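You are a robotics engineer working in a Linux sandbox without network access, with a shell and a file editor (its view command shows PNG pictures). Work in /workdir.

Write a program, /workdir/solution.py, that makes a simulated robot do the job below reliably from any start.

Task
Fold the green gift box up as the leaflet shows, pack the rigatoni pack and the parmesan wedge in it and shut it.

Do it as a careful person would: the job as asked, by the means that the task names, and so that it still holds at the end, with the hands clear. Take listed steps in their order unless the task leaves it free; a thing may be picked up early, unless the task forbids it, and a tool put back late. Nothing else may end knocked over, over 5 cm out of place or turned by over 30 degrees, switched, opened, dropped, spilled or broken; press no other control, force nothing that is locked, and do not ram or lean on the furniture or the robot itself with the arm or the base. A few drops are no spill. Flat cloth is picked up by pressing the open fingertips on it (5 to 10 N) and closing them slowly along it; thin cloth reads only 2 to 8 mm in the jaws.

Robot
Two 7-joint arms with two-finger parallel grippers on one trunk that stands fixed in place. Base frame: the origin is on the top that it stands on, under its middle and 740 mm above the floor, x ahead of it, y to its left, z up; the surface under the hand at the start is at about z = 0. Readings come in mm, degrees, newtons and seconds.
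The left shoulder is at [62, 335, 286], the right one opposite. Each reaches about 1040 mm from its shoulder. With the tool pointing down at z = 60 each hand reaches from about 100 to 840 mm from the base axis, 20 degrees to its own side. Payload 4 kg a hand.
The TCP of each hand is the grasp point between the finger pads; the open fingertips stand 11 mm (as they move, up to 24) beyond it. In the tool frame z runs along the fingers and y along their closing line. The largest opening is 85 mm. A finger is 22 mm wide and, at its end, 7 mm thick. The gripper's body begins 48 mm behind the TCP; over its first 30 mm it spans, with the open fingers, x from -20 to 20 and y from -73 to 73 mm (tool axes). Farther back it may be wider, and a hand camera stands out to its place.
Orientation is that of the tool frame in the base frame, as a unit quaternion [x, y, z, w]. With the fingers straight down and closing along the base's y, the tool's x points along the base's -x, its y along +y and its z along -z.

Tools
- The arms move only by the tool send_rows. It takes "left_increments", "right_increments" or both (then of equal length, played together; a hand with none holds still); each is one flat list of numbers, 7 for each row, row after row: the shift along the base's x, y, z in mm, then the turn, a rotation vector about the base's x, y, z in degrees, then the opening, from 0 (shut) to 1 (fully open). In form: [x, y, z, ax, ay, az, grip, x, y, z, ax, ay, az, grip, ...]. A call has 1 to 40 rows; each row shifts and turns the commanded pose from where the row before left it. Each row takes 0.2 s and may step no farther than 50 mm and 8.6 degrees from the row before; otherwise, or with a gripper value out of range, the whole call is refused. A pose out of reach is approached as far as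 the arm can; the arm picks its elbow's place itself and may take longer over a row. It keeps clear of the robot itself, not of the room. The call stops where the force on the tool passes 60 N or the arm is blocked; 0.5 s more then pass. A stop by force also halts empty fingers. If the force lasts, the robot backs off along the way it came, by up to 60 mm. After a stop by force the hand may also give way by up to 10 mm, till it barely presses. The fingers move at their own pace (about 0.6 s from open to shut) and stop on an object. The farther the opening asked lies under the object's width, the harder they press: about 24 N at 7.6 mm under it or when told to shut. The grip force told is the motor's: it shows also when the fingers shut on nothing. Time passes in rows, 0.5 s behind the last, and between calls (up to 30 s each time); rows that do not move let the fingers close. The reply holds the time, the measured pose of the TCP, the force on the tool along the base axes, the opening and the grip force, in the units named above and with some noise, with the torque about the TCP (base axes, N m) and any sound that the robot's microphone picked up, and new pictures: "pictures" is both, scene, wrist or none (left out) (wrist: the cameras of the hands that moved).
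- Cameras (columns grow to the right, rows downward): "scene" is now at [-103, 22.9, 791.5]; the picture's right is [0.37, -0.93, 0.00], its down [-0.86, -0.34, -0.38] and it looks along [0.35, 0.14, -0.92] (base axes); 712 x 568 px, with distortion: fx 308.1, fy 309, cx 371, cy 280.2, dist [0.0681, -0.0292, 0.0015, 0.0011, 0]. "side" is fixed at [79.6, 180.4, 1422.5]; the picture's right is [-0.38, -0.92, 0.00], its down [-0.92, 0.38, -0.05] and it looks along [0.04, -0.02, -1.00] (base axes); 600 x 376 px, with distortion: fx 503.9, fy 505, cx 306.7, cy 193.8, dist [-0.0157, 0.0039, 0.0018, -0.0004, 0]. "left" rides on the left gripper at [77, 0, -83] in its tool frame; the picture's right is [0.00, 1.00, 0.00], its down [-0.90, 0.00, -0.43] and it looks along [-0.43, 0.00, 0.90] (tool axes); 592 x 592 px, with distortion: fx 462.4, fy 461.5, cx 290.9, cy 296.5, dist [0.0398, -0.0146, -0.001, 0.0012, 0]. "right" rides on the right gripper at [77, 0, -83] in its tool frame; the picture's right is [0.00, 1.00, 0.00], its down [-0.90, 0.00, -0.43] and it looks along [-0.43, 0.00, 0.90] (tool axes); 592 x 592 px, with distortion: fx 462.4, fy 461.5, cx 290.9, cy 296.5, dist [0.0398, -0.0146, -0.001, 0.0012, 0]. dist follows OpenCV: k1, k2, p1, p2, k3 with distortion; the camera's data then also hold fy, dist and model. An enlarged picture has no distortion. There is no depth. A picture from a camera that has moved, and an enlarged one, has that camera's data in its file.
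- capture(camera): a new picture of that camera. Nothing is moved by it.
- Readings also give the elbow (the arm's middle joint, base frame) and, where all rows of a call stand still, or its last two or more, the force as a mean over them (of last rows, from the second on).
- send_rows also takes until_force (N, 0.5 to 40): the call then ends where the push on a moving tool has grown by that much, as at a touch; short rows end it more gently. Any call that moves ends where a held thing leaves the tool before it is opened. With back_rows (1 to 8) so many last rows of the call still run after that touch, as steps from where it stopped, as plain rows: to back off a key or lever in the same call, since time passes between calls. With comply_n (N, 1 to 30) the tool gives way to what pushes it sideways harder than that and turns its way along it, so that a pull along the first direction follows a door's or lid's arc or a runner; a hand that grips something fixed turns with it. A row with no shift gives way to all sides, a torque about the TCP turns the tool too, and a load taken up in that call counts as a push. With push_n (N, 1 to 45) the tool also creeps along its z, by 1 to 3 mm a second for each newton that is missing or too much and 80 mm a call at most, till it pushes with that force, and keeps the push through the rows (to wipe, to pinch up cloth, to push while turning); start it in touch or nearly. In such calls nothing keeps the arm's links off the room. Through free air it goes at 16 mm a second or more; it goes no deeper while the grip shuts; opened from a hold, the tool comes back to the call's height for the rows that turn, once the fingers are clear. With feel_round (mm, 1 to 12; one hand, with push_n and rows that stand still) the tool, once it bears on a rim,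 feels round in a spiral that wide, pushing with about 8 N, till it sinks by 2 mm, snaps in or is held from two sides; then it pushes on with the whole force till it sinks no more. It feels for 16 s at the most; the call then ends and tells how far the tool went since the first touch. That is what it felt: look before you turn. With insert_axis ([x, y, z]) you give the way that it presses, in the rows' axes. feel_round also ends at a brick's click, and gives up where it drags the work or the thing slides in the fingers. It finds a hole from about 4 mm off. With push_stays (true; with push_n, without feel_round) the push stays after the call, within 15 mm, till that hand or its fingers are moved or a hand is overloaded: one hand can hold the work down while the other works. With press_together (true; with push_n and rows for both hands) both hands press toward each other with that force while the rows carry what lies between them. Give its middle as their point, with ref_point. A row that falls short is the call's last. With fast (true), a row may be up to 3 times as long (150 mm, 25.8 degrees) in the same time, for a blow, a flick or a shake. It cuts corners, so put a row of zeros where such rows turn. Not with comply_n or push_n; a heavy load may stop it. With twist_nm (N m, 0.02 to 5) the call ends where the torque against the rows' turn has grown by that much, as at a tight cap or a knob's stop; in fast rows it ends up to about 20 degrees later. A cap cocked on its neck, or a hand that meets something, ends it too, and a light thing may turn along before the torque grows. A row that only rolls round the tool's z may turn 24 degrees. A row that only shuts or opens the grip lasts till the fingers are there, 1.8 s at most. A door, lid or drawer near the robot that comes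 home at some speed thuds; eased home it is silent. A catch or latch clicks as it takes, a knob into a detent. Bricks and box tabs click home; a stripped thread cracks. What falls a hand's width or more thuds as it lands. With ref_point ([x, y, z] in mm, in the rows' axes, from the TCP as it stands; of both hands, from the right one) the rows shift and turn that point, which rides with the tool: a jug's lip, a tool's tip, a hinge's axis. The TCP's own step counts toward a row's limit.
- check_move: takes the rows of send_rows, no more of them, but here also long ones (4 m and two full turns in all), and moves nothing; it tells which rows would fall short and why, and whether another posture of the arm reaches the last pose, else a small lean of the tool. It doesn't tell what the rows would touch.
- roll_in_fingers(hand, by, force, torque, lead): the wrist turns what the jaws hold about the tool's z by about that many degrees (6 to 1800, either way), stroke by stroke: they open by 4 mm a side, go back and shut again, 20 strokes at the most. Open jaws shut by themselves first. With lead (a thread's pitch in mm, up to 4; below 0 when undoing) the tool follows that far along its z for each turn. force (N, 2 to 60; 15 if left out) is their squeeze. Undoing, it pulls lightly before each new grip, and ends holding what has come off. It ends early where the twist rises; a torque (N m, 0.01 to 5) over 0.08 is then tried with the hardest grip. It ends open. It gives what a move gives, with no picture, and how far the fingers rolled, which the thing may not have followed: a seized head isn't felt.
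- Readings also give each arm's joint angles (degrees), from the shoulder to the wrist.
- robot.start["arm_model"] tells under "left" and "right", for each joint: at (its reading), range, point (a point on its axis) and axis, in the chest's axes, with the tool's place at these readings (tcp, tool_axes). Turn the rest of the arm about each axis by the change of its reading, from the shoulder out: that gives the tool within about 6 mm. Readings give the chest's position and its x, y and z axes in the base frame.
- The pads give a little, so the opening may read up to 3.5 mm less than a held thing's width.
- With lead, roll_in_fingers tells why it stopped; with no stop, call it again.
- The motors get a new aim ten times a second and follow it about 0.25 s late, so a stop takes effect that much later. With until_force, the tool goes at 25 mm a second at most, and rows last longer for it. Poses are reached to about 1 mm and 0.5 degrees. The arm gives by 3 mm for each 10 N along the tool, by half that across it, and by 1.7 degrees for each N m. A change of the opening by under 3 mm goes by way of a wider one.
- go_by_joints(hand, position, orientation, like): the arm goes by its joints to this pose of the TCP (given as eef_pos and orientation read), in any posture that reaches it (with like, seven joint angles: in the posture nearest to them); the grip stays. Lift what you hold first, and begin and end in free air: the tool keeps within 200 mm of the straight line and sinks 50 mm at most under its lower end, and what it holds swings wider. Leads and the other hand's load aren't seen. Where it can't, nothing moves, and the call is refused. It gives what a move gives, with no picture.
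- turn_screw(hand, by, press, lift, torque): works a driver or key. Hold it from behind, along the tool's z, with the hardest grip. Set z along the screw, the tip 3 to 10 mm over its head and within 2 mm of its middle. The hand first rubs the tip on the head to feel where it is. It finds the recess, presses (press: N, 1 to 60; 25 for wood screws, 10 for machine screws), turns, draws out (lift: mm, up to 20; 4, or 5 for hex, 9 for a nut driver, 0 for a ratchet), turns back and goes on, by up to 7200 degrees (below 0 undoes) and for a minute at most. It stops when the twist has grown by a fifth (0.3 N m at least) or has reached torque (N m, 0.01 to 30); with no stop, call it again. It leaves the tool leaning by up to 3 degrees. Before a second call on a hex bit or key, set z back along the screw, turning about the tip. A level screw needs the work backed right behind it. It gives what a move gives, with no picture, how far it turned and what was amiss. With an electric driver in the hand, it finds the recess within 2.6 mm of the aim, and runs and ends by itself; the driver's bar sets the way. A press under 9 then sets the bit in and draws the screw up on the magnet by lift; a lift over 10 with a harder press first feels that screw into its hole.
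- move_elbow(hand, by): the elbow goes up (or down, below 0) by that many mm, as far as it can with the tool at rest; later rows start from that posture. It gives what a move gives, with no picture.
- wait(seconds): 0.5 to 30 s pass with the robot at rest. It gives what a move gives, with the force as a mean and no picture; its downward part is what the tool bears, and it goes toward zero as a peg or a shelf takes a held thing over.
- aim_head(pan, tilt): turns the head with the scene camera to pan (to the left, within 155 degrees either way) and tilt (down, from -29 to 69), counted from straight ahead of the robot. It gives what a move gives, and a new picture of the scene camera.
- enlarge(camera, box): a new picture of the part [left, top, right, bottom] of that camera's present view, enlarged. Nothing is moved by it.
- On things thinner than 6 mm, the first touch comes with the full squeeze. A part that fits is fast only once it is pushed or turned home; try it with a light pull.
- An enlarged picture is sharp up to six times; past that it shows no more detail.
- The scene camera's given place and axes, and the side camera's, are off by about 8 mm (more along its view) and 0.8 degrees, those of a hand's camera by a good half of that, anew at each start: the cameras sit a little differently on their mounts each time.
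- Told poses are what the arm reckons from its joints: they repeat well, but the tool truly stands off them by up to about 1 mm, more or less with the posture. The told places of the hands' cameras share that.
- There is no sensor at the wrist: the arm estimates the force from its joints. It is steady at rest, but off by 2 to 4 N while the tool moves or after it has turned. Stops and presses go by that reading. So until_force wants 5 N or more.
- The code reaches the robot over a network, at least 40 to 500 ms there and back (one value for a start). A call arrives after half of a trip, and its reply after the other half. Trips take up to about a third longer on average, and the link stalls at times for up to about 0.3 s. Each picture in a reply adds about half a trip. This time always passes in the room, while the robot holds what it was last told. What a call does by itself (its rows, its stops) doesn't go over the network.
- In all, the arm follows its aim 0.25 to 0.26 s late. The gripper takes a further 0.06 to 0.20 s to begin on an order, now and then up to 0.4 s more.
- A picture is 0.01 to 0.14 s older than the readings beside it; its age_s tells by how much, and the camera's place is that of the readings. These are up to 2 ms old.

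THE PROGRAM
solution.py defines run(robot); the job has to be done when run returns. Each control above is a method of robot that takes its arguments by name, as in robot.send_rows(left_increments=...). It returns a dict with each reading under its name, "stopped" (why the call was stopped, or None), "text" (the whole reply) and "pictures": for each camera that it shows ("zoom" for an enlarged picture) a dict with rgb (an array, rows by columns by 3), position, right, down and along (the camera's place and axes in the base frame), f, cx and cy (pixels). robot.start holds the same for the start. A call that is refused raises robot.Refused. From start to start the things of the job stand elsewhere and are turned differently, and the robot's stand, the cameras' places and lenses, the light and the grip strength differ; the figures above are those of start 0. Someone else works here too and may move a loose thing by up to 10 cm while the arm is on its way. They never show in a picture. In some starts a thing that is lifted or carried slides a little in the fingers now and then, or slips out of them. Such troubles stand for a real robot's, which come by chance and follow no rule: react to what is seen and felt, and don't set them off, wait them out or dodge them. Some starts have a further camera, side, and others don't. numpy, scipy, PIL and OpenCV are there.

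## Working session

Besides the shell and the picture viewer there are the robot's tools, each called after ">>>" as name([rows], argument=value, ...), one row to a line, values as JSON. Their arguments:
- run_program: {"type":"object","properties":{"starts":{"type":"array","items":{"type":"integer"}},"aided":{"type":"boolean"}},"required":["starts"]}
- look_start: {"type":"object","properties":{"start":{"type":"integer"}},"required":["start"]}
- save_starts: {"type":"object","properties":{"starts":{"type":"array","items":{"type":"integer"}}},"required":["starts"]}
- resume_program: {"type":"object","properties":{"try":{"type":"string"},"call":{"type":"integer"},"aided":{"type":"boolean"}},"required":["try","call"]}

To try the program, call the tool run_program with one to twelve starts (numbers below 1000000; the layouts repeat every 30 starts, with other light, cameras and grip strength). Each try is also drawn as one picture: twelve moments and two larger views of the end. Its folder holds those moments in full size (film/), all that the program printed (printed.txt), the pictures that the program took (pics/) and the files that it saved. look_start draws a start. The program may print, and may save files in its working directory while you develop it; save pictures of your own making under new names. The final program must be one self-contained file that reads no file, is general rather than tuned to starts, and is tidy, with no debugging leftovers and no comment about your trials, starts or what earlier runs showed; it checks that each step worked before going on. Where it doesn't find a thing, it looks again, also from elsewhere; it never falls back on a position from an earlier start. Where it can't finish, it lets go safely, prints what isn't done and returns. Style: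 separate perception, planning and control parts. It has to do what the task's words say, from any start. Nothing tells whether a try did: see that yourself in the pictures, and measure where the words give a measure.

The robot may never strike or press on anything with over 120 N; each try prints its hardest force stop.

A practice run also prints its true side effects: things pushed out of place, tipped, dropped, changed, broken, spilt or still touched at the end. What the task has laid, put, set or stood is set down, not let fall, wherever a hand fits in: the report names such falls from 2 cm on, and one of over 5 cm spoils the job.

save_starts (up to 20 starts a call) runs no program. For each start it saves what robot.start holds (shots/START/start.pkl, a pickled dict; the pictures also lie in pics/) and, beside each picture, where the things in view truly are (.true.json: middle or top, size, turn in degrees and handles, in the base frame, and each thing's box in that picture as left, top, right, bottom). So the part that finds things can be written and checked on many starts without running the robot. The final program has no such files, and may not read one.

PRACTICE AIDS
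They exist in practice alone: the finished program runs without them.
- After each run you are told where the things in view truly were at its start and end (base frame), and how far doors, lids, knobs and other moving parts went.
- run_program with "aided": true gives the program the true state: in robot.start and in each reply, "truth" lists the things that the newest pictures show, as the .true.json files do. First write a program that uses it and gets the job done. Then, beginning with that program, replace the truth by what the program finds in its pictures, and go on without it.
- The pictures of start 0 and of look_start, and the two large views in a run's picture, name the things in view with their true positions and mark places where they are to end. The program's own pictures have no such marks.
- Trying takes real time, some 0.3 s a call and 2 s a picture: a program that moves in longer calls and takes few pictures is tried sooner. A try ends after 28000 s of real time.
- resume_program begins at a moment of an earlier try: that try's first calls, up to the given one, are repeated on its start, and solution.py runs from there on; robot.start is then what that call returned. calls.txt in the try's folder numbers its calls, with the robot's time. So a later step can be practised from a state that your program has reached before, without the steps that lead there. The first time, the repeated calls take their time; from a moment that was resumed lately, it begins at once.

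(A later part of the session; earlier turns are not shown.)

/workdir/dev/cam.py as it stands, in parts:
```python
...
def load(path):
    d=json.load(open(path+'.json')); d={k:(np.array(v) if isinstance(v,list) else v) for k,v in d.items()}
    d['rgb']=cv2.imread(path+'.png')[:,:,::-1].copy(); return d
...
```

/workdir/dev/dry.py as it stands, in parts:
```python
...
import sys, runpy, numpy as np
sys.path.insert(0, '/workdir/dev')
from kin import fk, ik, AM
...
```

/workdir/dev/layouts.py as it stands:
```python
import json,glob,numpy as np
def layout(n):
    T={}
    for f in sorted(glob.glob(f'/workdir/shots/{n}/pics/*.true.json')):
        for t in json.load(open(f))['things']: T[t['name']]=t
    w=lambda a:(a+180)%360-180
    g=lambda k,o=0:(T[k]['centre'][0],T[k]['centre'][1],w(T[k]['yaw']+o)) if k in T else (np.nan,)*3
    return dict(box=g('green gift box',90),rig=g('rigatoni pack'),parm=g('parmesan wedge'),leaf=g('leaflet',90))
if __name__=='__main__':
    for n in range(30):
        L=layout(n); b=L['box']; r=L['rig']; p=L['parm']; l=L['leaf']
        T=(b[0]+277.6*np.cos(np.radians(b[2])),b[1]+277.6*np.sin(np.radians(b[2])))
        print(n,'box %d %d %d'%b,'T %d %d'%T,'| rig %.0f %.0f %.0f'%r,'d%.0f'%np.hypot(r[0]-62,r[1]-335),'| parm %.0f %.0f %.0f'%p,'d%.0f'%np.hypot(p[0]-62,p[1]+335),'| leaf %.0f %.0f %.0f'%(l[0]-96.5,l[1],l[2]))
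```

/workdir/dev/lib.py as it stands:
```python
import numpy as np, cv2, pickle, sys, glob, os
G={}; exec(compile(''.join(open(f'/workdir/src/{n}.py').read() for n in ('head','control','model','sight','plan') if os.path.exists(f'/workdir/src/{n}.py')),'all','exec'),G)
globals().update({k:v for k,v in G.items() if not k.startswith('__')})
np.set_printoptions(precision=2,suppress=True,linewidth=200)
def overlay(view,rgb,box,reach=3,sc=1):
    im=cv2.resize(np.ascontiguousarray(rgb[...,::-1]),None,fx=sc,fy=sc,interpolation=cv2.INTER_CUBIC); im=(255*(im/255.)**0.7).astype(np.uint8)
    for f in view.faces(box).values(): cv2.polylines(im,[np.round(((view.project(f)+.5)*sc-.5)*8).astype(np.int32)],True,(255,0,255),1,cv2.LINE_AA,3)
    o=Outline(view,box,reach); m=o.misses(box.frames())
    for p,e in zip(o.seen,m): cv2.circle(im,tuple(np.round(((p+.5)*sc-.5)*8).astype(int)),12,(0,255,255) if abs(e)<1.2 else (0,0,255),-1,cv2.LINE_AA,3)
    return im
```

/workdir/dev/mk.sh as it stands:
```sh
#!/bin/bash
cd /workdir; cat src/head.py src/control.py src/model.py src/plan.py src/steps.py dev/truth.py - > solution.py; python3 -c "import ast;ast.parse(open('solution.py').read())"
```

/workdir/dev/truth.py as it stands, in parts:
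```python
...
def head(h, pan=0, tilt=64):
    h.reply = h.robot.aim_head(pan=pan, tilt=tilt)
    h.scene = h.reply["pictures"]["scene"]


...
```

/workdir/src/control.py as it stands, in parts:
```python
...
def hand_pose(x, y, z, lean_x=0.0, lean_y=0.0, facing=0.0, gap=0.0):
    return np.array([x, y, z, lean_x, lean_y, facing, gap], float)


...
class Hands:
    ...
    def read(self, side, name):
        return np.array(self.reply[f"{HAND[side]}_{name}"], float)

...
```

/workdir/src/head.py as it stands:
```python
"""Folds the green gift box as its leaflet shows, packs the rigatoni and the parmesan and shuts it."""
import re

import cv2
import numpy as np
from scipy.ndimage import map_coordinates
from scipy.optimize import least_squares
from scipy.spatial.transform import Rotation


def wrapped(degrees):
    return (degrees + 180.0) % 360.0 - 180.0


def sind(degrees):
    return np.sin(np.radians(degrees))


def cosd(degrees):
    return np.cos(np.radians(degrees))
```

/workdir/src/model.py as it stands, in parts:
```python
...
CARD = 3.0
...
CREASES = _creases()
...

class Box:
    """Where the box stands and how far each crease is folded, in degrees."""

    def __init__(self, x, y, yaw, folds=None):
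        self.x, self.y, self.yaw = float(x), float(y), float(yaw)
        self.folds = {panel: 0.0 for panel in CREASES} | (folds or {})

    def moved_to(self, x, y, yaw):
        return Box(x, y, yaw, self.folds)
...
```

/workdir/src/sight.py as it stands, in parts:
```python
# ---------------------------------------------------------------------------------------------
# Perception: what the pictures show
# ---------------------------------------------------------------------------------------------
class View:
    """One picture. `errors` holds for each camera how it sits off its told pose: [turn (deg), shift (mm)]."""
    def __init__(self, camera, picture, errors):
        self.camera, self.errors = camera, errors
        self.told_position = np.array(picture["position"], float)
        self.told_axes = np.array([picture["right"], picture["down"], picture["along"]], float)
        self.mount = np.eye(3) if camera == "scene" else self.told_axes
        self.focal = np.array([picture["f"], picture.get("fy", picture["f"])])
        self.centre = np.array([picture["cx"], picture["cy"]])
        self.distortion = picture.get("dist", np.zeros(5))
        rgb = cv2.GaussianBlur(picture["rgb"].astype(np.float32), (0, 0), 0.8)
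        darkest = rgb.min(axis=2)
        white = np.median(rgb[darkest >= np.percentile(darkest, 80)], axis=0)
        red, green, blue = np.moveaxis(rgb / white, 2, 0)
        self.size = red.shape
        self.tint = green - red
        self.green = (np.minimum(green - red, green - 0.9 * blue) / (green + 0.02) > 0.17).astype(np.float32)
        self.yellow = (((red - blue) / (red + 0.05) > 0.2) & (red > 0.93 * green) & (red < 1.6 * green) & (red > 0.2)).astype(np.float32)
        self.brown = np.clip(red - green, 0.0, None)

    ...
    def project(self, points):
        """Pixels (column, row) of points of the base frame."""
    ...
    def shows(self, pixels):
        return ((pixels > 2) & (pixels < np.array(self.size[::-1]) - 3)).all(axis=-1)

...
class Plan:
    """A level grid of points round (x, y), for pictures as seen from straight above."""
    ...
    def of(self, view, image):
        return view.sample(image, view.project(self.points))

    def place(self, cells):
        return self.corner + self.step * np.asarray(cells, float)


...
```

View /tmp/m.png

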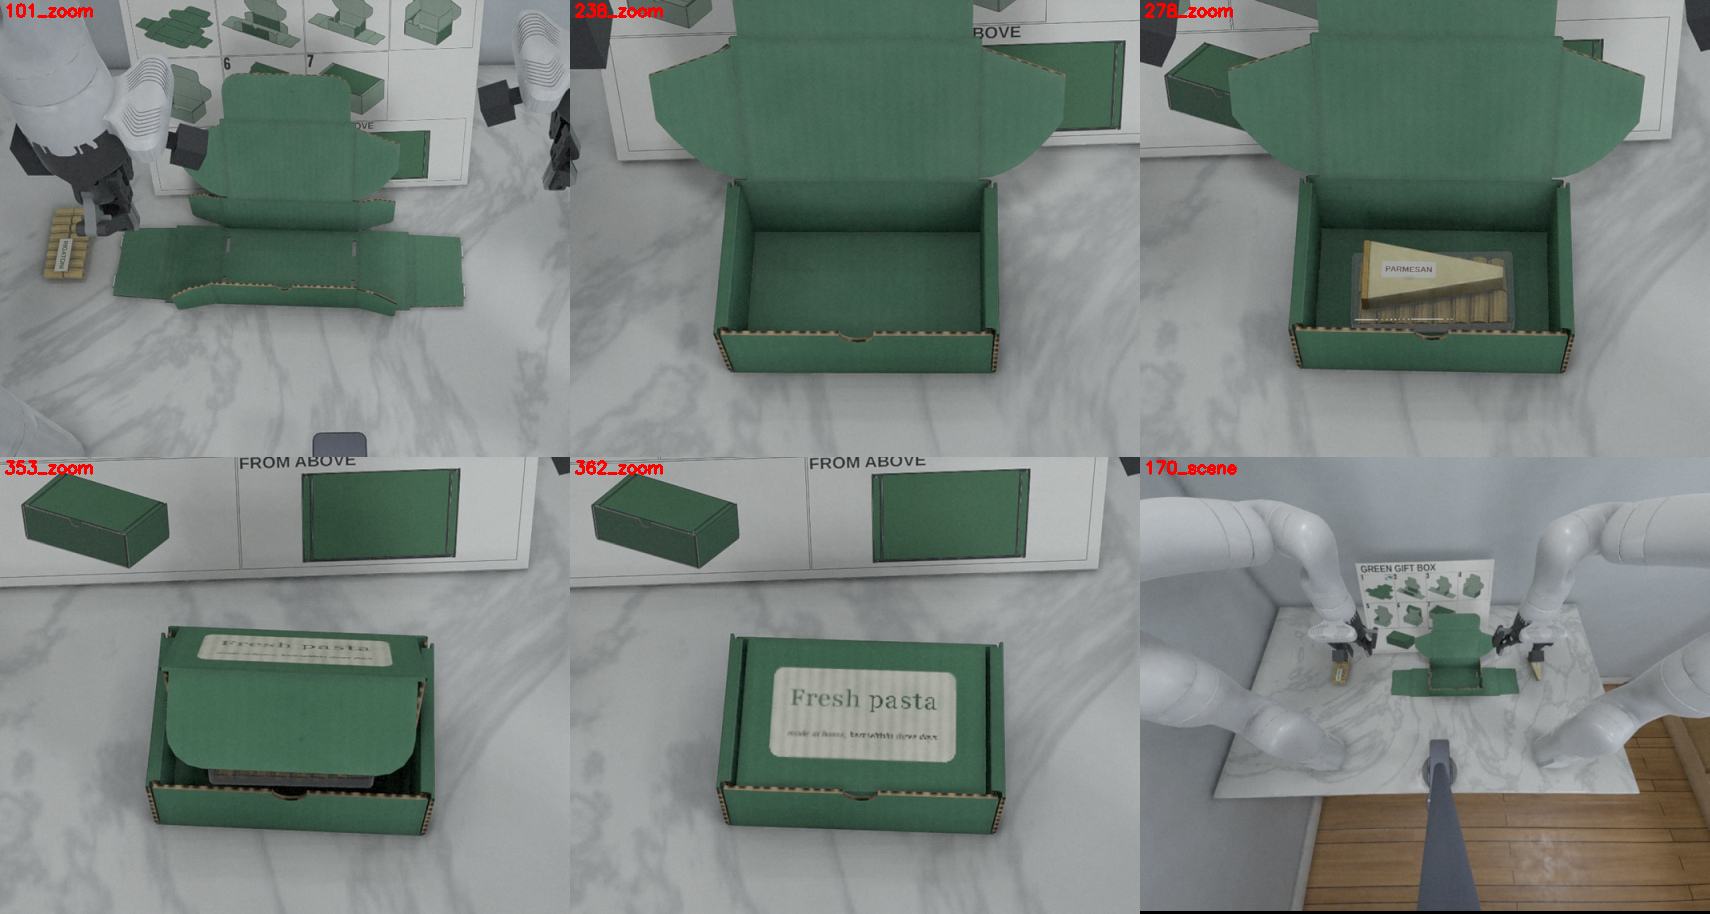

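```bash
cd /workdir
cat > /tmp/y.py <<'E'
import sys; sys.path.insert(0,'/workdir/dev')
from lib import *
from layouts import layout
rows=[]
tiles=[]
for n in range(30):
    st=pickle.load(open(f'/workdir/shots/{n}/start.pkl','rb')); L=layout(n)
    E={c:np.zeros(6) for c in('scene','left','right','side')}
    for k in ('rig','parm'):
        for c in ('scene','left','right'):
            p=st['pictures'][c]; v=View(c,p,E)
            P=Plan(*L[k][:2],75,75,1.5,9.); px=v.project(P.points)
            if not v.shows(px[35:65,35:65]).all(): continue
            im=np.dstack([P.of(v,p['rgb'][...,i].astype(np.float32)) for i in (2,1,0)]).astype(np.uint8)
            m=P.of(v,v.yellow)>.5
            cs,_=cv2.findContours(m.astype(np.uint8),cv2.RETR_LIST,cv2.CHAIN_APPROX_NONE); im=(255*(im/255.)**.7).astype(np.uint8); cv2.drawContours(im,cs,-1,(255,0,255),1)
            cv2.putText(im,f'{n}{c[0]}',(2,12),0,.4,(0,0,255),1); tiles.append(im)
W=14; M=np.zeros(((len(tiles)+W-1)//W*101,W*101,3),np.uint8)
for i,t in enumerate(tiles): M[i//W*101:i//W*101+101,i%W*101:i%W*101+101]=t
cv2.imwrite('/tmp/m.png',M); print(len(tiles))
E
python /tmp/y.py
```

```text
72
```

View /tmp/m.png

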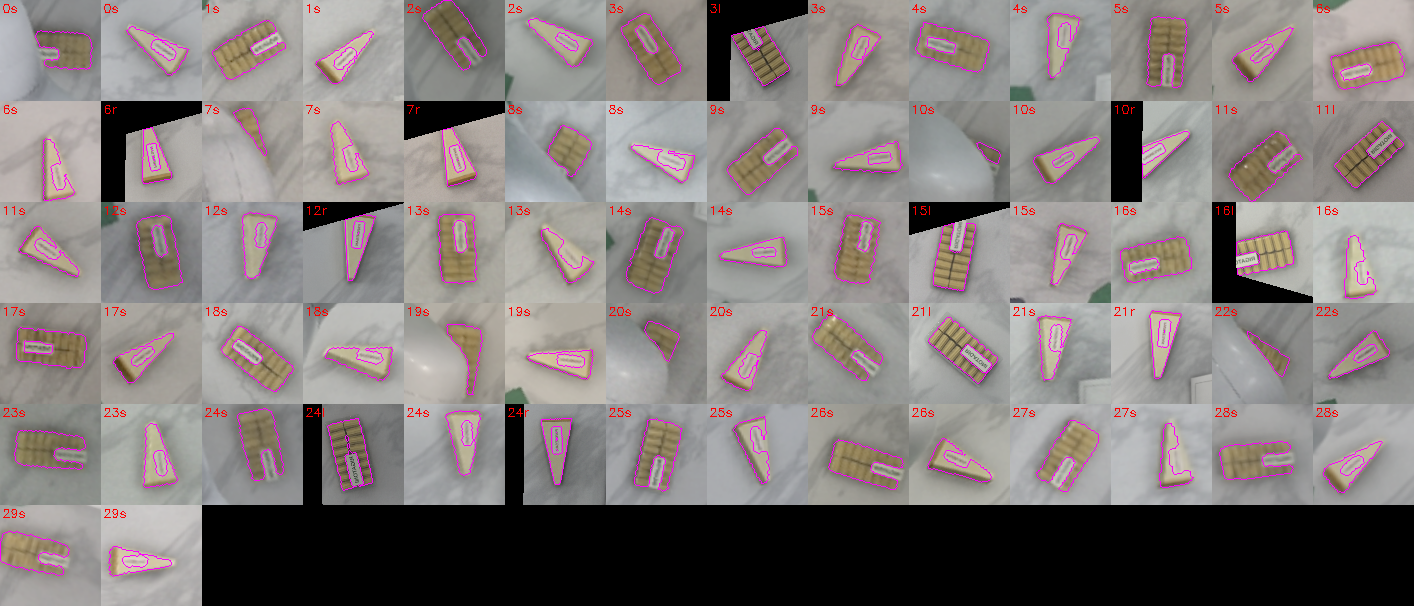

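```bash
cd /workdir; python - <<'E'
s=open('src/model.py').read()
old=s[s.index("class Box:"):]
new='''class Frame:
    """A place and a heading on the table."""

    def __init__(self, x, y, yaw):
        self.x, self.y, self.yaw = float(x), float(y), float(yaw)
        self.turn = np.array([[cosd(yaw), -sind(yaw)], [sind(yaw), cosd(yaw)]])

    def placed(self, points):
        return np.asarray(points) @ self.turn.T + [self.x, self.y]

    def local(self, points):
        return (np.asarray(points) - [self.x, self.y]) @ self.turn

    def distance(self, other):
        return np.hypot(self.x - other.x, self.y - other.y)

    def pose(self, u, v, z, lean_u=0.0, lean_v=0.0, facing=0.0, gap=0.0):
        """A hand pose given in this frame."""
        return hand_pose(*self.placed([u, v]), z, *(self.turn @ [lean_u, lean_v]), facing + self.yaw, gap)


class Box(Frame):
    """Where the box stands and how far each crease is folded, in degrees."""

    def __init__(self, x, y, yaw, folds=None):
        super().__init__(x, y, yaw)
        self.folds = {panel: 0.0 for panel in CREASES} | (folds or {})

    def moved_to(self, x, y, yaw):
        return Box(x, y, yaw, self.folds)

    def folded(self, folds):
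        return Box(self.x, self.y, self.yaw, self.folds | folds)

    def frames(self):
        """{panel: 4 x 4 matrix from the flat blank's coordinates to the base frame}"""
        floor = np.eye(4)
        floor[:2, :2], floor[:2, 3] = self.turn, (self.x, self.y)
        frames = {"floor": floor}
        for panel, (parent, point, way) in CREASES.items():
            turn = np.eye(4)
            turn[:3, :3] = cv2.Rodrigues(np.array([way[1], -way[0], 0.0]) * np.radians(self.folds[panel]))[0]
            pivot = np.array([*point, CARD / 2])
            turn[:3, 3] = pivot - turn[:3, :3] @ pivot
            frames[panel] = frames[parent] @ turn
        return frames

    def spot(self, panel, u, v, z=CARD / 2):
        """Where a point of the flat blank is now, in the box frame."""
        return (self.moved_to(0.0, 0.0, 0.0).frames()[panel] @ [u, v, z, 1.0])[:3]


# What goes into the box, in the order of packing: its outline round its centre of area, the height of
# the finger ends when they grip it, the least and the most that the grip then reads, and the height
# and opening at which the fingers let go of it between the walls.
Food = namedtuple("Food", "name outline grip_height widths packed_height packed_gap")
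FOODS = (Food("rigatoni pack", ((-54, -26), (54, -26), (54, 26), (-54, 26)), 9.0, (44.0, 58.0), 24.0, 61.0),
         Food("parmesan wedge", ((-37, -23), (58, -5), (58, 5), (-37, 23)), 4.0, (20.0, 46.0), 27.0, 52.0))
FOOD_HEIGHT = 19.0
'''
s=s.replace(old,new)
open('src/model.py','w').write(s)
s=open('src/head.py').read()
s=s.replace("import re\n","import re\nfrom collections import namedtuple\nfrom itertools import product\n")
open('src/head.py','w').write(s)
s=open('src/sight.py').read()
s=s.replace("(red - blue) / (red + 0.05) > 0.2)","(red - blue) / (red + 0.05) > 0.17)")
s+='''

def find_food(view, food, plan):
    """The yellow patch that is most like the food: (how well the shapes agree, from 0 to 1, its frame)."""
    yellow = cv2.morphologyEx((plan.of(view, view.yellow) > 0.5).astype(np.uint8), cv2.MORPH_CLOSE, np.ones((3, 3)))
    best = 0.0, None
    for contour in cv2.findContours(yellow, cv2.RETR_EXTERNAL, cv2.CHAIN_APPROX_SIMPLE)[0]:
        hull = plan.place(cv2.convexHull(contour)[:, 0]).astype(np.float32)
        moments = cv2.moments(hull)
        if not 1000.0 < moments["m00"] < 9000.0:
            continue
        axis = np.degrees(np.arctan2(2 * moments["mu11"], moments["mu20"] - moments["mu02"])) / 2
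        for yaw in (axis, axis + 180.0):
            frame = Frame(moments["m10"] / moments["m00"], moments["m01"] / moments["m00"], yaw)
            outline = frame.placed(food.outline).astype(np.float32)
            common = cv2.intersectConvexConvex(hull, outline)[0]
            match = common / (moments["m00"] + cv2.contourArea(outline) - common)
            if match > best[0]:
                best = match, frame
    return best
'''
open('src/sight.py','w').write(s)
E
cat > /tmp/y.py <<'E'
import sys; sys.path.insert(0,'/workdir/dev')
from lib import *
from layouts import layout
P=Plan(300,0,330,650,2.,10.)
for n in range(30):
    st=pickle.load(open(f'/workdir/shots/{n}/start.pkl','rb')); L=layout(n)
    E={c:np.zeros(6) for c in('scene','left','right','side')}
    o=f'{n}'
    for k,f in zip(('rig','parm'),FOODS):
        o+=' | '+k
        for c in ('scene','left','right'):
            v=View(c,st['pictures'][c],E); m,fr=find_food(v,f,P)
            if m>.4: o+=' %s %.2f (%.0f,%.0f,%.0f)'%(c[0],m,*Frame(*L[k]).local([fr.x,fr.y]),wrapped(2*(fr.yaw-L[k][2]))/2 if k=='rig' else wrapped(fr.yaw-L[k][2]))
    print(o)
E
python /tmp/y.py
```

```text
0 | rig s 0.68 (-22,3,12) | parm s 0.81 (-9,7,-1)
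1 | rig s 0.89 (-5,-4,0) | parm s 0.83 (-19,-1,1)
2 | rig s 0.93 (-20,-16,-1) r 0.42 (-406,-291,-17) | parm s 0.76 (-1,17,-1) r 0.66 (-20,2,4)
3 | rig s 0.94 (7,-5,0) l 0.74 (-9,1,-3) | parm s 0.79 (5,3,1) l 0.56 (581,-214,117)
4 | rig s 0.92 (12,2,2) l 0.43 (-17,-1,54) | parm s 0.74 (-14,4,2) l 0.54 (490,-49,-30) r 0.63 (-21,-0,0)
5 | rig s 0.89 (2,-7,0) | parm s 0.77 (-6,3,-0) r 0.53 (9,-3,-10)
6 | rig s 0.91 (-1,-24,2) l 0.77 (-5,-5,-5) r 0.45 (-79,401,-87) | parm s 0.80 (-35,-1,-1) l 0.54 (-422,-51,-98) r 0.85 (-13,1,0)
7 | rig s 0.63 (-508,-333,-1) l 0.45 (31,4,88) r 0.50 (-498,-345,1) | parm s 0.73 (-4,-13,-1) l 0.54 (-543,-351,-92) r 0.82 (-14,-2,1)
8 | rig s 0.69 (-757,390,14) | parm s 0.89 (-20,-7,-1)
9 | rig s 0.91 (-3,16,0) | parm s 0.79 (-20,-16,-1)
10 | rig s 0.59 (-63,-513,-48) | parm s 0.77 (-2,12,1) r 0.70 (0,-0,-8)
11 | rig s 0.84 (-12,17,2) l 0.90 (3,9,0) | parm s 0.84 (-4,2,0) l 0.50 (536,366,-77)
12 | rig s 0.89 (-2,11,-0) r 0.49 (495,162,22) | parm s 0.66 (-17,-3,1) r 0.85 (-16,-2,4)
13 | rig s 0.89 (6,5,-1) l 0.48 (-7,9,2) | parm s 0.78 (-14,7,0) l 0.67 (-575,-391,40)
14 | rig s 0.85 (-5,-2,-1) | parm s 0.84 (-3,-2,-1)
15 | rig s 0.84 (4,-3,0) l 0.87 (-7,-7,1) | parm s 0.88 (-6,-7,0) l 0.51 (253,-330,172) r 0.55 (217,-332,87)
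16 | rig s 0.91 (11,-8,2) l 0.75 (-2,-1,-2) | parm s 0.77 (-27,-12,-1) l 0.53 (-517,-126,-97)
17 | rig s 0.92 (1,8,0) | parm s 0.85 (-17,-4,-1)
18 | rig s 0.96 (-10,-2,0) | parm s 0.72 (-16,-7,-1) r 0.47 (-30,-2,-104)
19 | rig s 0.62 (-5,-17,-18) | parm s 0.88 (-18,-11,-1)
20 | rig s 0.68 (-806,382,10) | parm s 0.80 (-21,-8,1)
21 | rig s 0.94 (-20,3,1) l 0.90 (1,-7,1) r 0.52 (-410,-447,58) | parm s 0.74 (-13,15,1) l 0.50 (570,-104,-56) r 0.87 (-23,2,1)
22 | rig s 0.56 (468,777,-52) l 0.44 (-27,-5,-41) | parm s 0.90 (4,-2,-0) l 0.63 (274,-553,25)
23 | rig s 0.92 (-3,-7,1) l 0.62 (13,3,3) | parm s 0.79 (333,-2,-93) l 0.57 (-593,-49,-72)
24 | rig s 0.91 (-13,-15,-1) l 0.89 (-2,4,1) r 0.49 (-486,-102,13) | parm s 0.71 (-25,-15,1) l 0.51 (481,9,-10) r 0.93 (-15,-3,2)
25 | rig s 0.92 (1,-2,-1) | parm s 0.77 (-14,1,1)
26 | rig s 0.95 (14,11,0) | parm s 0.75 (3,13,-0) l 0.49 (405,435,66)
27 | rig s 0.87 (-5,-11,2) | parm s 0.73 (-11,15,2) l 0.48 (-506,-196,-24)
28 | rig s 0.95 (-11,7,1) | parm s 0.83 (-27,2,-0) l 0.54 (-146,473,-55)
29 | rig s 0.90 (-27,2,2) | parm s 0.86 (-25,11,0) r 0.56 (8,-7,-1)
```

```bash
cd /workdir; cat > /tmp/y2.py <<'E'
import sys; sys.path.insert(0,'/workdir/dev')
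from lib import *
from layouts import layout
for n in range(0,30,2):
    st=pickle.load(open(f'/workdir/shots/{n}/start.pkl','rb')); L=layout(n)
    E={c:np.zeros(6) for c in('scene','left','right','side')}
    p=st['pictures']['scene']; v=View('scene',p,E)
    rgb=cv2.GaussianBlur(p['rgb'].astype(np.float32),(0,0),.8); d=rgb.min(2); w=np.median(rgb[d>=np.percentile(d,80)],axis=0); c=rgb/w
    h=(c[...,0]-c[...,1])/np.maximum(c[...,0]-c[...,2],1e-3)
    o=f'{n}'; used=np.zeros(v.size,bool)
    for k in ('rig','parm'):
        px=v.project(np.array([*L[k][:2],10.])); m=np.zeros(v.size,np.uint8); cv2.circle(m,tuple(px.astype(int)),28,1,-1); m=(m>0); used|=m; m&=v.yellow>0
        if m.sum()>10: o+=f' {k} {np.percentile(h[m],[5,50,95])}'
    m=(v.yellow>0)&~used
    print(o,' rest',m.sum(),np.percentile(h[m],[1,5,25,50,95]))
for n in (6,7,21,24):
    st=pickle.load(open(f'/workdir/shots/{n}/start.pkl','rb')); L=layout(n); v=View('right',st['pictures']['right'],E)
    for z in (10,):
        P=Plan(*L['parm'][:2],80,80,1,z); m,fr=find_food(v,FOODS[1],P); q=fr.local(P.points[P.of(v,v.yellow)>.5][:,:2])
        print(n,m,q[:,0].min(),q[:,0].max(),[np.ptp(q[abs(q[:,0]-u)<1,1]).round() for u in (-30,-10,20,40,50)])
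E
python /tmp/y2.py
```

```text
0 rig [0.25 0.32 0.34] parm [0.2  0.23 0.37]  rest 78380 [0.48 0.5  0.52 0.54 0.58]
2 rig [0.29 0.32 0.34] parm [0.2  0.24 0.38]  rest 76999 [0.5  0.51 0.52 0.53 0.55]
4 rig [0.27 0.32 0.34] parm [0.19 0.23 0.35]  rest 77934 [0.47 0.49 0.52 0.54 0.59]
6 rig [0.3  0.34 0.36] parm [0.22 0.24 0.39]  rest 85726 [0.47 0.49 0.52 0.54 0.58]
8 rig [0.26 0.31 0.34] parm [0.2  0.23 0.36]  rest 61574 [0.46 0.48 0.51 0.53 0.59]
10 rig [0.3  0.35 0.38] parm [0.26 0.3  0.46]  rest 67671 [0.5  0.51 0.53 0.54 0.58]
12 rig [0.29 0.34 0.37] parm [0.22 0.26 0.39]  rest 79998 [0.49 0.51 0.53 0.55 0.59]
14 rig [0.3  0.33 0.36] parm [0.24 0.25 0.4 ]  rest 71958 [0.5  0.51 0.52 0.53 0.56]
16 rig [0.28 0.33 0.35] parm [0.2  0.26 0.4 ]  rest 88653 [0.46 0.48 0.51 0.53 0.58]
18 rig [0.28 0.31 0.33] parm [0.2  0.23 0.34]  rest 109988 [0.47 0.48 0.52 0.53 0.57]
20 rig [0.26 0.31 0.36] parm [0.19 0.24 0.39]  rest 74705 [0.48 0.5  0.52 0.54 0.59]
22 rig [0.3  0.33 0.36] parm [0.22 0.25 0.38]  rest 70764 [0.48 0.5  0.52 0.54 0.59]
24 rig [0.3  0.33 0.35] parm [0.23 0.25 0.39]  rest 71960 [0.49 0.51 0.53 0.54 0.57]
26 rig [0.29 0.32 0.34] parm [0.2  0.23 0.38]  rest 108305 [0.45 0.46 0.51 0.53 0.6 ]
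28 rig [0.3  0.33 0.34] parm [0.23 0.26 0.4 ]  rest 93800 [0.48 0.49 0.52 0.54 0.57]Traceback (most recent call last):
  File "/tmp/y2.py", line 20, in <module>
    print(n,m,q[:,0].min(),q[:,0].max(),[np.ptp(q[abs(q[:,0]-u)<1,1]).round() for u in (-30,-10,20,40,50)])
                                         ~~~~~~^^^^^^^^^^^^^^^^^^^^^^
    return _methods._ptp(a, axis=axis, out=out, **kwargs)
           ~~~~~~~~~~~~~^^^^^^^^^^^^^^^^^^^^^^^^^^^^^^^^^
    umr_maximum(a, axis, None, out, keepdims),
    ~~~~~~~~~~~^^^^^^^^^^^^^^^^^^^^^^^^^^^^^^
ValueError: zero-size array to reduction operation maximum which has no identity
```

```bash
cd /workdir; python - <<'E'
s=open('src/sight.py').read()
s=s.replace("(((red - blue) / (red + 0.05) > 0.17) & (red > 0.93 * green) & (red < 1.6 * green) & (red > 0.2)).astype(np.float32)",
 "((red - blue > 0.16 * red + 0.015) & (red > green) & (red - green < 0.44 * (red - blue))).astype(np.float32)")
open('src/sight.py','w').write(s)
E
sed -i 's/np.ptp(q\[abs(q\[:,0\]-u)<1,1\]).round()/np.ptp(np.r_[0,q[abs(q[:,0]-u)<1,1]]).round()/' /tmp/y2.py; python /tmp/y2.py | tail -4; python /tmp/y.py | sed 's/ [slr] 0\.[45][0-9] ([^)]*)//g'
```

```text
0 | rig s 0.68 (-22,3,12) | parm s 0.80 (-9,7,-1)
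1 | rig s 0.89 (-5,-4,0) | parm s 0.83 (-19,-1,1)
2 | rig s 0.93 (-20,-16,-1) | parm s 0.76 (-1,17,-1) r 0.66 (-20,2,4)
3 | rig s 0.94 (7,-5,0) l 0.74 (-9,1,-3) | parm s 0.79 (5,3,1)
4 | rig s 0.92 (12,2,2) | parm s 0.74 (-14,4,2) r 0.63 (-21,-0,0)
5 | rig s 0.89 (2,-7,0) | parm s 0.77 (-6,3,-0)
6 | rig s 0.91 (-1,-24,2) l 0.77 (-5,-5,-5) | parm s 0.80 (-35,-1,-0) r 0.85 (-13,1,0)
7 | rig s 0.63 (-508,-333,-1) | parm s 0.73 (-4,-13,-1) r 0.82 (-13,-1,1)
8 | rig | parm s 0.88 (-20,-7,-1)
9 | rig s 0.91 (-3,16,0) | parm s 0.79 (-20,-16,-1)
10 | rig | parm s 0.78 (-2,12,1) r 0.70 (0,-1,-8)
11 | rig s 0.84 (-12,17,2) l 0.90 (3,9,0) | parm s 0.83 (-4,2,1)
12 | rig s 0.89 (-2,11,-0) | parm s 0.66 (-17,-3,1) r 0.85 (-16,-2,4)
13 | rig s 0.89 (6,5,-1) | parm s 0.78 (-14,7,0) l 0.67 (-575,-391,40)
14 | rig s 0.86 (-5,-2,-1) | parm s 0.84 (-3,-2,-1)
15 | rig s 0.85 (5,-3,1) l 0.87 (-7,-7,2) | parm s 0.88 (-6,-7,1)
16 | rig s 0.91 (11,-8,2) l 0.75 (-2,-1,-2) | parm s 0.76 (-27,-12,-1)
17 | rig s 0.92 (1,8,0) | parm s 0.83 (-17,-4,-1)
18 | rig s 0.96 (-10,-2,1) | parm s 0.72 (-16,-7,-1)
19 | rig s 0.64 (-4,-17,-17) | parm s 0.87 (-17,-11,-0)
20 | rig | parm s 0.80 (-21,-8,1)
21 | rig s 0.94 (-20,3,1) l 0.90 (1,-8,1) | parm s 0.73 (-13,15,1) r 0.87 (-23,2,1)
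22 | rig | parm s 0.90 (4,-2,-0) l 0.63 (274,-553,25)
23 | rig s 0.92 (-3,-7,1) l 0.62 (13,2,3) | parm s 0.73 (-9,6,1)
24 | rig s 0.91 (-13,-15,-1) l 0.89 (-2,4,1) | parm s 0.71 (-25,-15,1) r 0.93 (-14,-2,2)
25 | rig s 0.92 (1,-2,-1) | parm s 0.77 (-14,1,1)
26 | rig s 0.95 (14,11,0) | parm s 0.75 (3,13,-0)
27 | rig s 0.87 (-5,-11,2) | parm s 0.72 (-11,16,2)
28 | rig s 0.95 (-11,7,1) | parm s 0.82 (-26,2,-0)
29 | rig s 0.90 (-27,2,2) | parm s 0.86 (-25,11,0)Traceback (most recent call last):
  File "/tmp/y2.py", line 15, in <module>
    print(o,' rest',m.sum(),np.percentile(h[m],[1,5,25,50,95]))
                            ~~~~~~~~~~~~~^^^^^^^^^^^^^^^^^^^^^
    return _quantile_unchecked(
        a, q, axis, out, overwrite_input, method, keepdims, weights)
    return _ureduce(a,
                    func=_quantile_ureduce_func,
    ...<5 lines>...
                    overwrite_input=overwrite_input,
                    method=method)
    r = func(a, **kwargs)
    result = _quantile(arr,
                       quantiles=q,
    ...<2 lines>...
                       out=out,
                       weights=wgt)
    slices_having_nans = np.isnan(arr[-1, ...])
                                  ~~~^^^^^^^^^
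IndexError: index -1 is out of bounds for axis 0 with size 0
```

```bash
cd /workdir; cat > /tmp/y2.py <<'E'
import sys; sys.path.insert(0,'/workdir/dev')
from lib import *
from layouts import layout
R={'rig':[],'parm':[]}
for n in range(30):
    st=pickle.load(open(f'/workdir/shots/{n}/start.pkl','rb')); L=layout(n)
    E={c:np.zeros(6) for c in('scene','left','right','side')}
    for cam in ('scene','left','right'):
        p=st['pictures'][cam]; v=View(cam,p,E)
        rgb=cv2.GaussianBlur(p['rgb'].astype(np.float32),(0,0),.8); d=rgb.min(2); w=np.median(rgb[d>=np.percentile(d,80)],axis=0); c=rgb/w
        s=(c[...,0]-c[...,2])/np.maximum(c[...,0],1e-3)
        for k in R:
            P=Plan(*L[k][:2],70,70,2,10.); m=P.of(v,v.yellow)>.5
            if m.sum()>200: R[k].append(np.median(P.of(v,s)[m]))
for k in R: print(k,np.sort(R[k]))
for n in (6,7,21,24,12):
    st=pickle.load(open(f'/workdir/shots/{n}/start.pkl','rb')); L=layout(n); v=View('right',st['pictures']['right'],E)
    P=Plan(*L['parm'][:2],80,80,1,10); m,fr=find_food(v,FOODS[1],P); q=fr.local(P.points[P.of(v,v.yellow)>.5][:,:2])
    print(n,round(m,2),q[:,0].min().round(),q[:,0].max().round(),np.array([np.ptp(np.r_[0,q[abs(q[:,0]-u)<1,1]]).round() for u in (-30,-10,20,40,50)]))
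E
python /tmp/y2.py
```

```text
rig [0.36 0.38 0.38 0.39 0.39 0.39 0.39 0.4  0.4  0.4  0.4  0.4  0.4  0.4  0.4  0.41 0.41 0.41 0.41 0.41 0.42 0.42 0.42 0.42 0.42 0.43 0.43 0.43 0.43 0.44 0.44 0.44 0.45 0.45 0.45 0.45 0.45 0.46 0.47
 0.48 0.48 0.48 0.49 0.49 0.5 ]
parm [0.24 0.25 0.25 0.25 0.25 0.25 0.25 0.25 0.25 0.25 0.26 0.26 0.26 0.26 0.26 0.26 0.26 0.26 0.26 0.26 0.26 0.26 0.26 0.26 0.27 0.27 0.27 0.27 0.27 0.27 0.27 0.27 0.27 0.27 0.27 0.27 0.27 0.28 0.29
 0.29 0.29 0.29]
6 0.83 -35.0 48.0 [44. 39. 26. 18.  0.]
7 0.81 -36.0 49.0 [47. 40. 28. 19.  0.]
21 0.86 -40.0 61.0 [46. 38. 27. 18. 14.]
24 0.91 -39.0 61.0 [45. 37. 24. 17. 13.]
12 0.84 -43.0 61.0 [43. 37. 25. 18. 12.]
```

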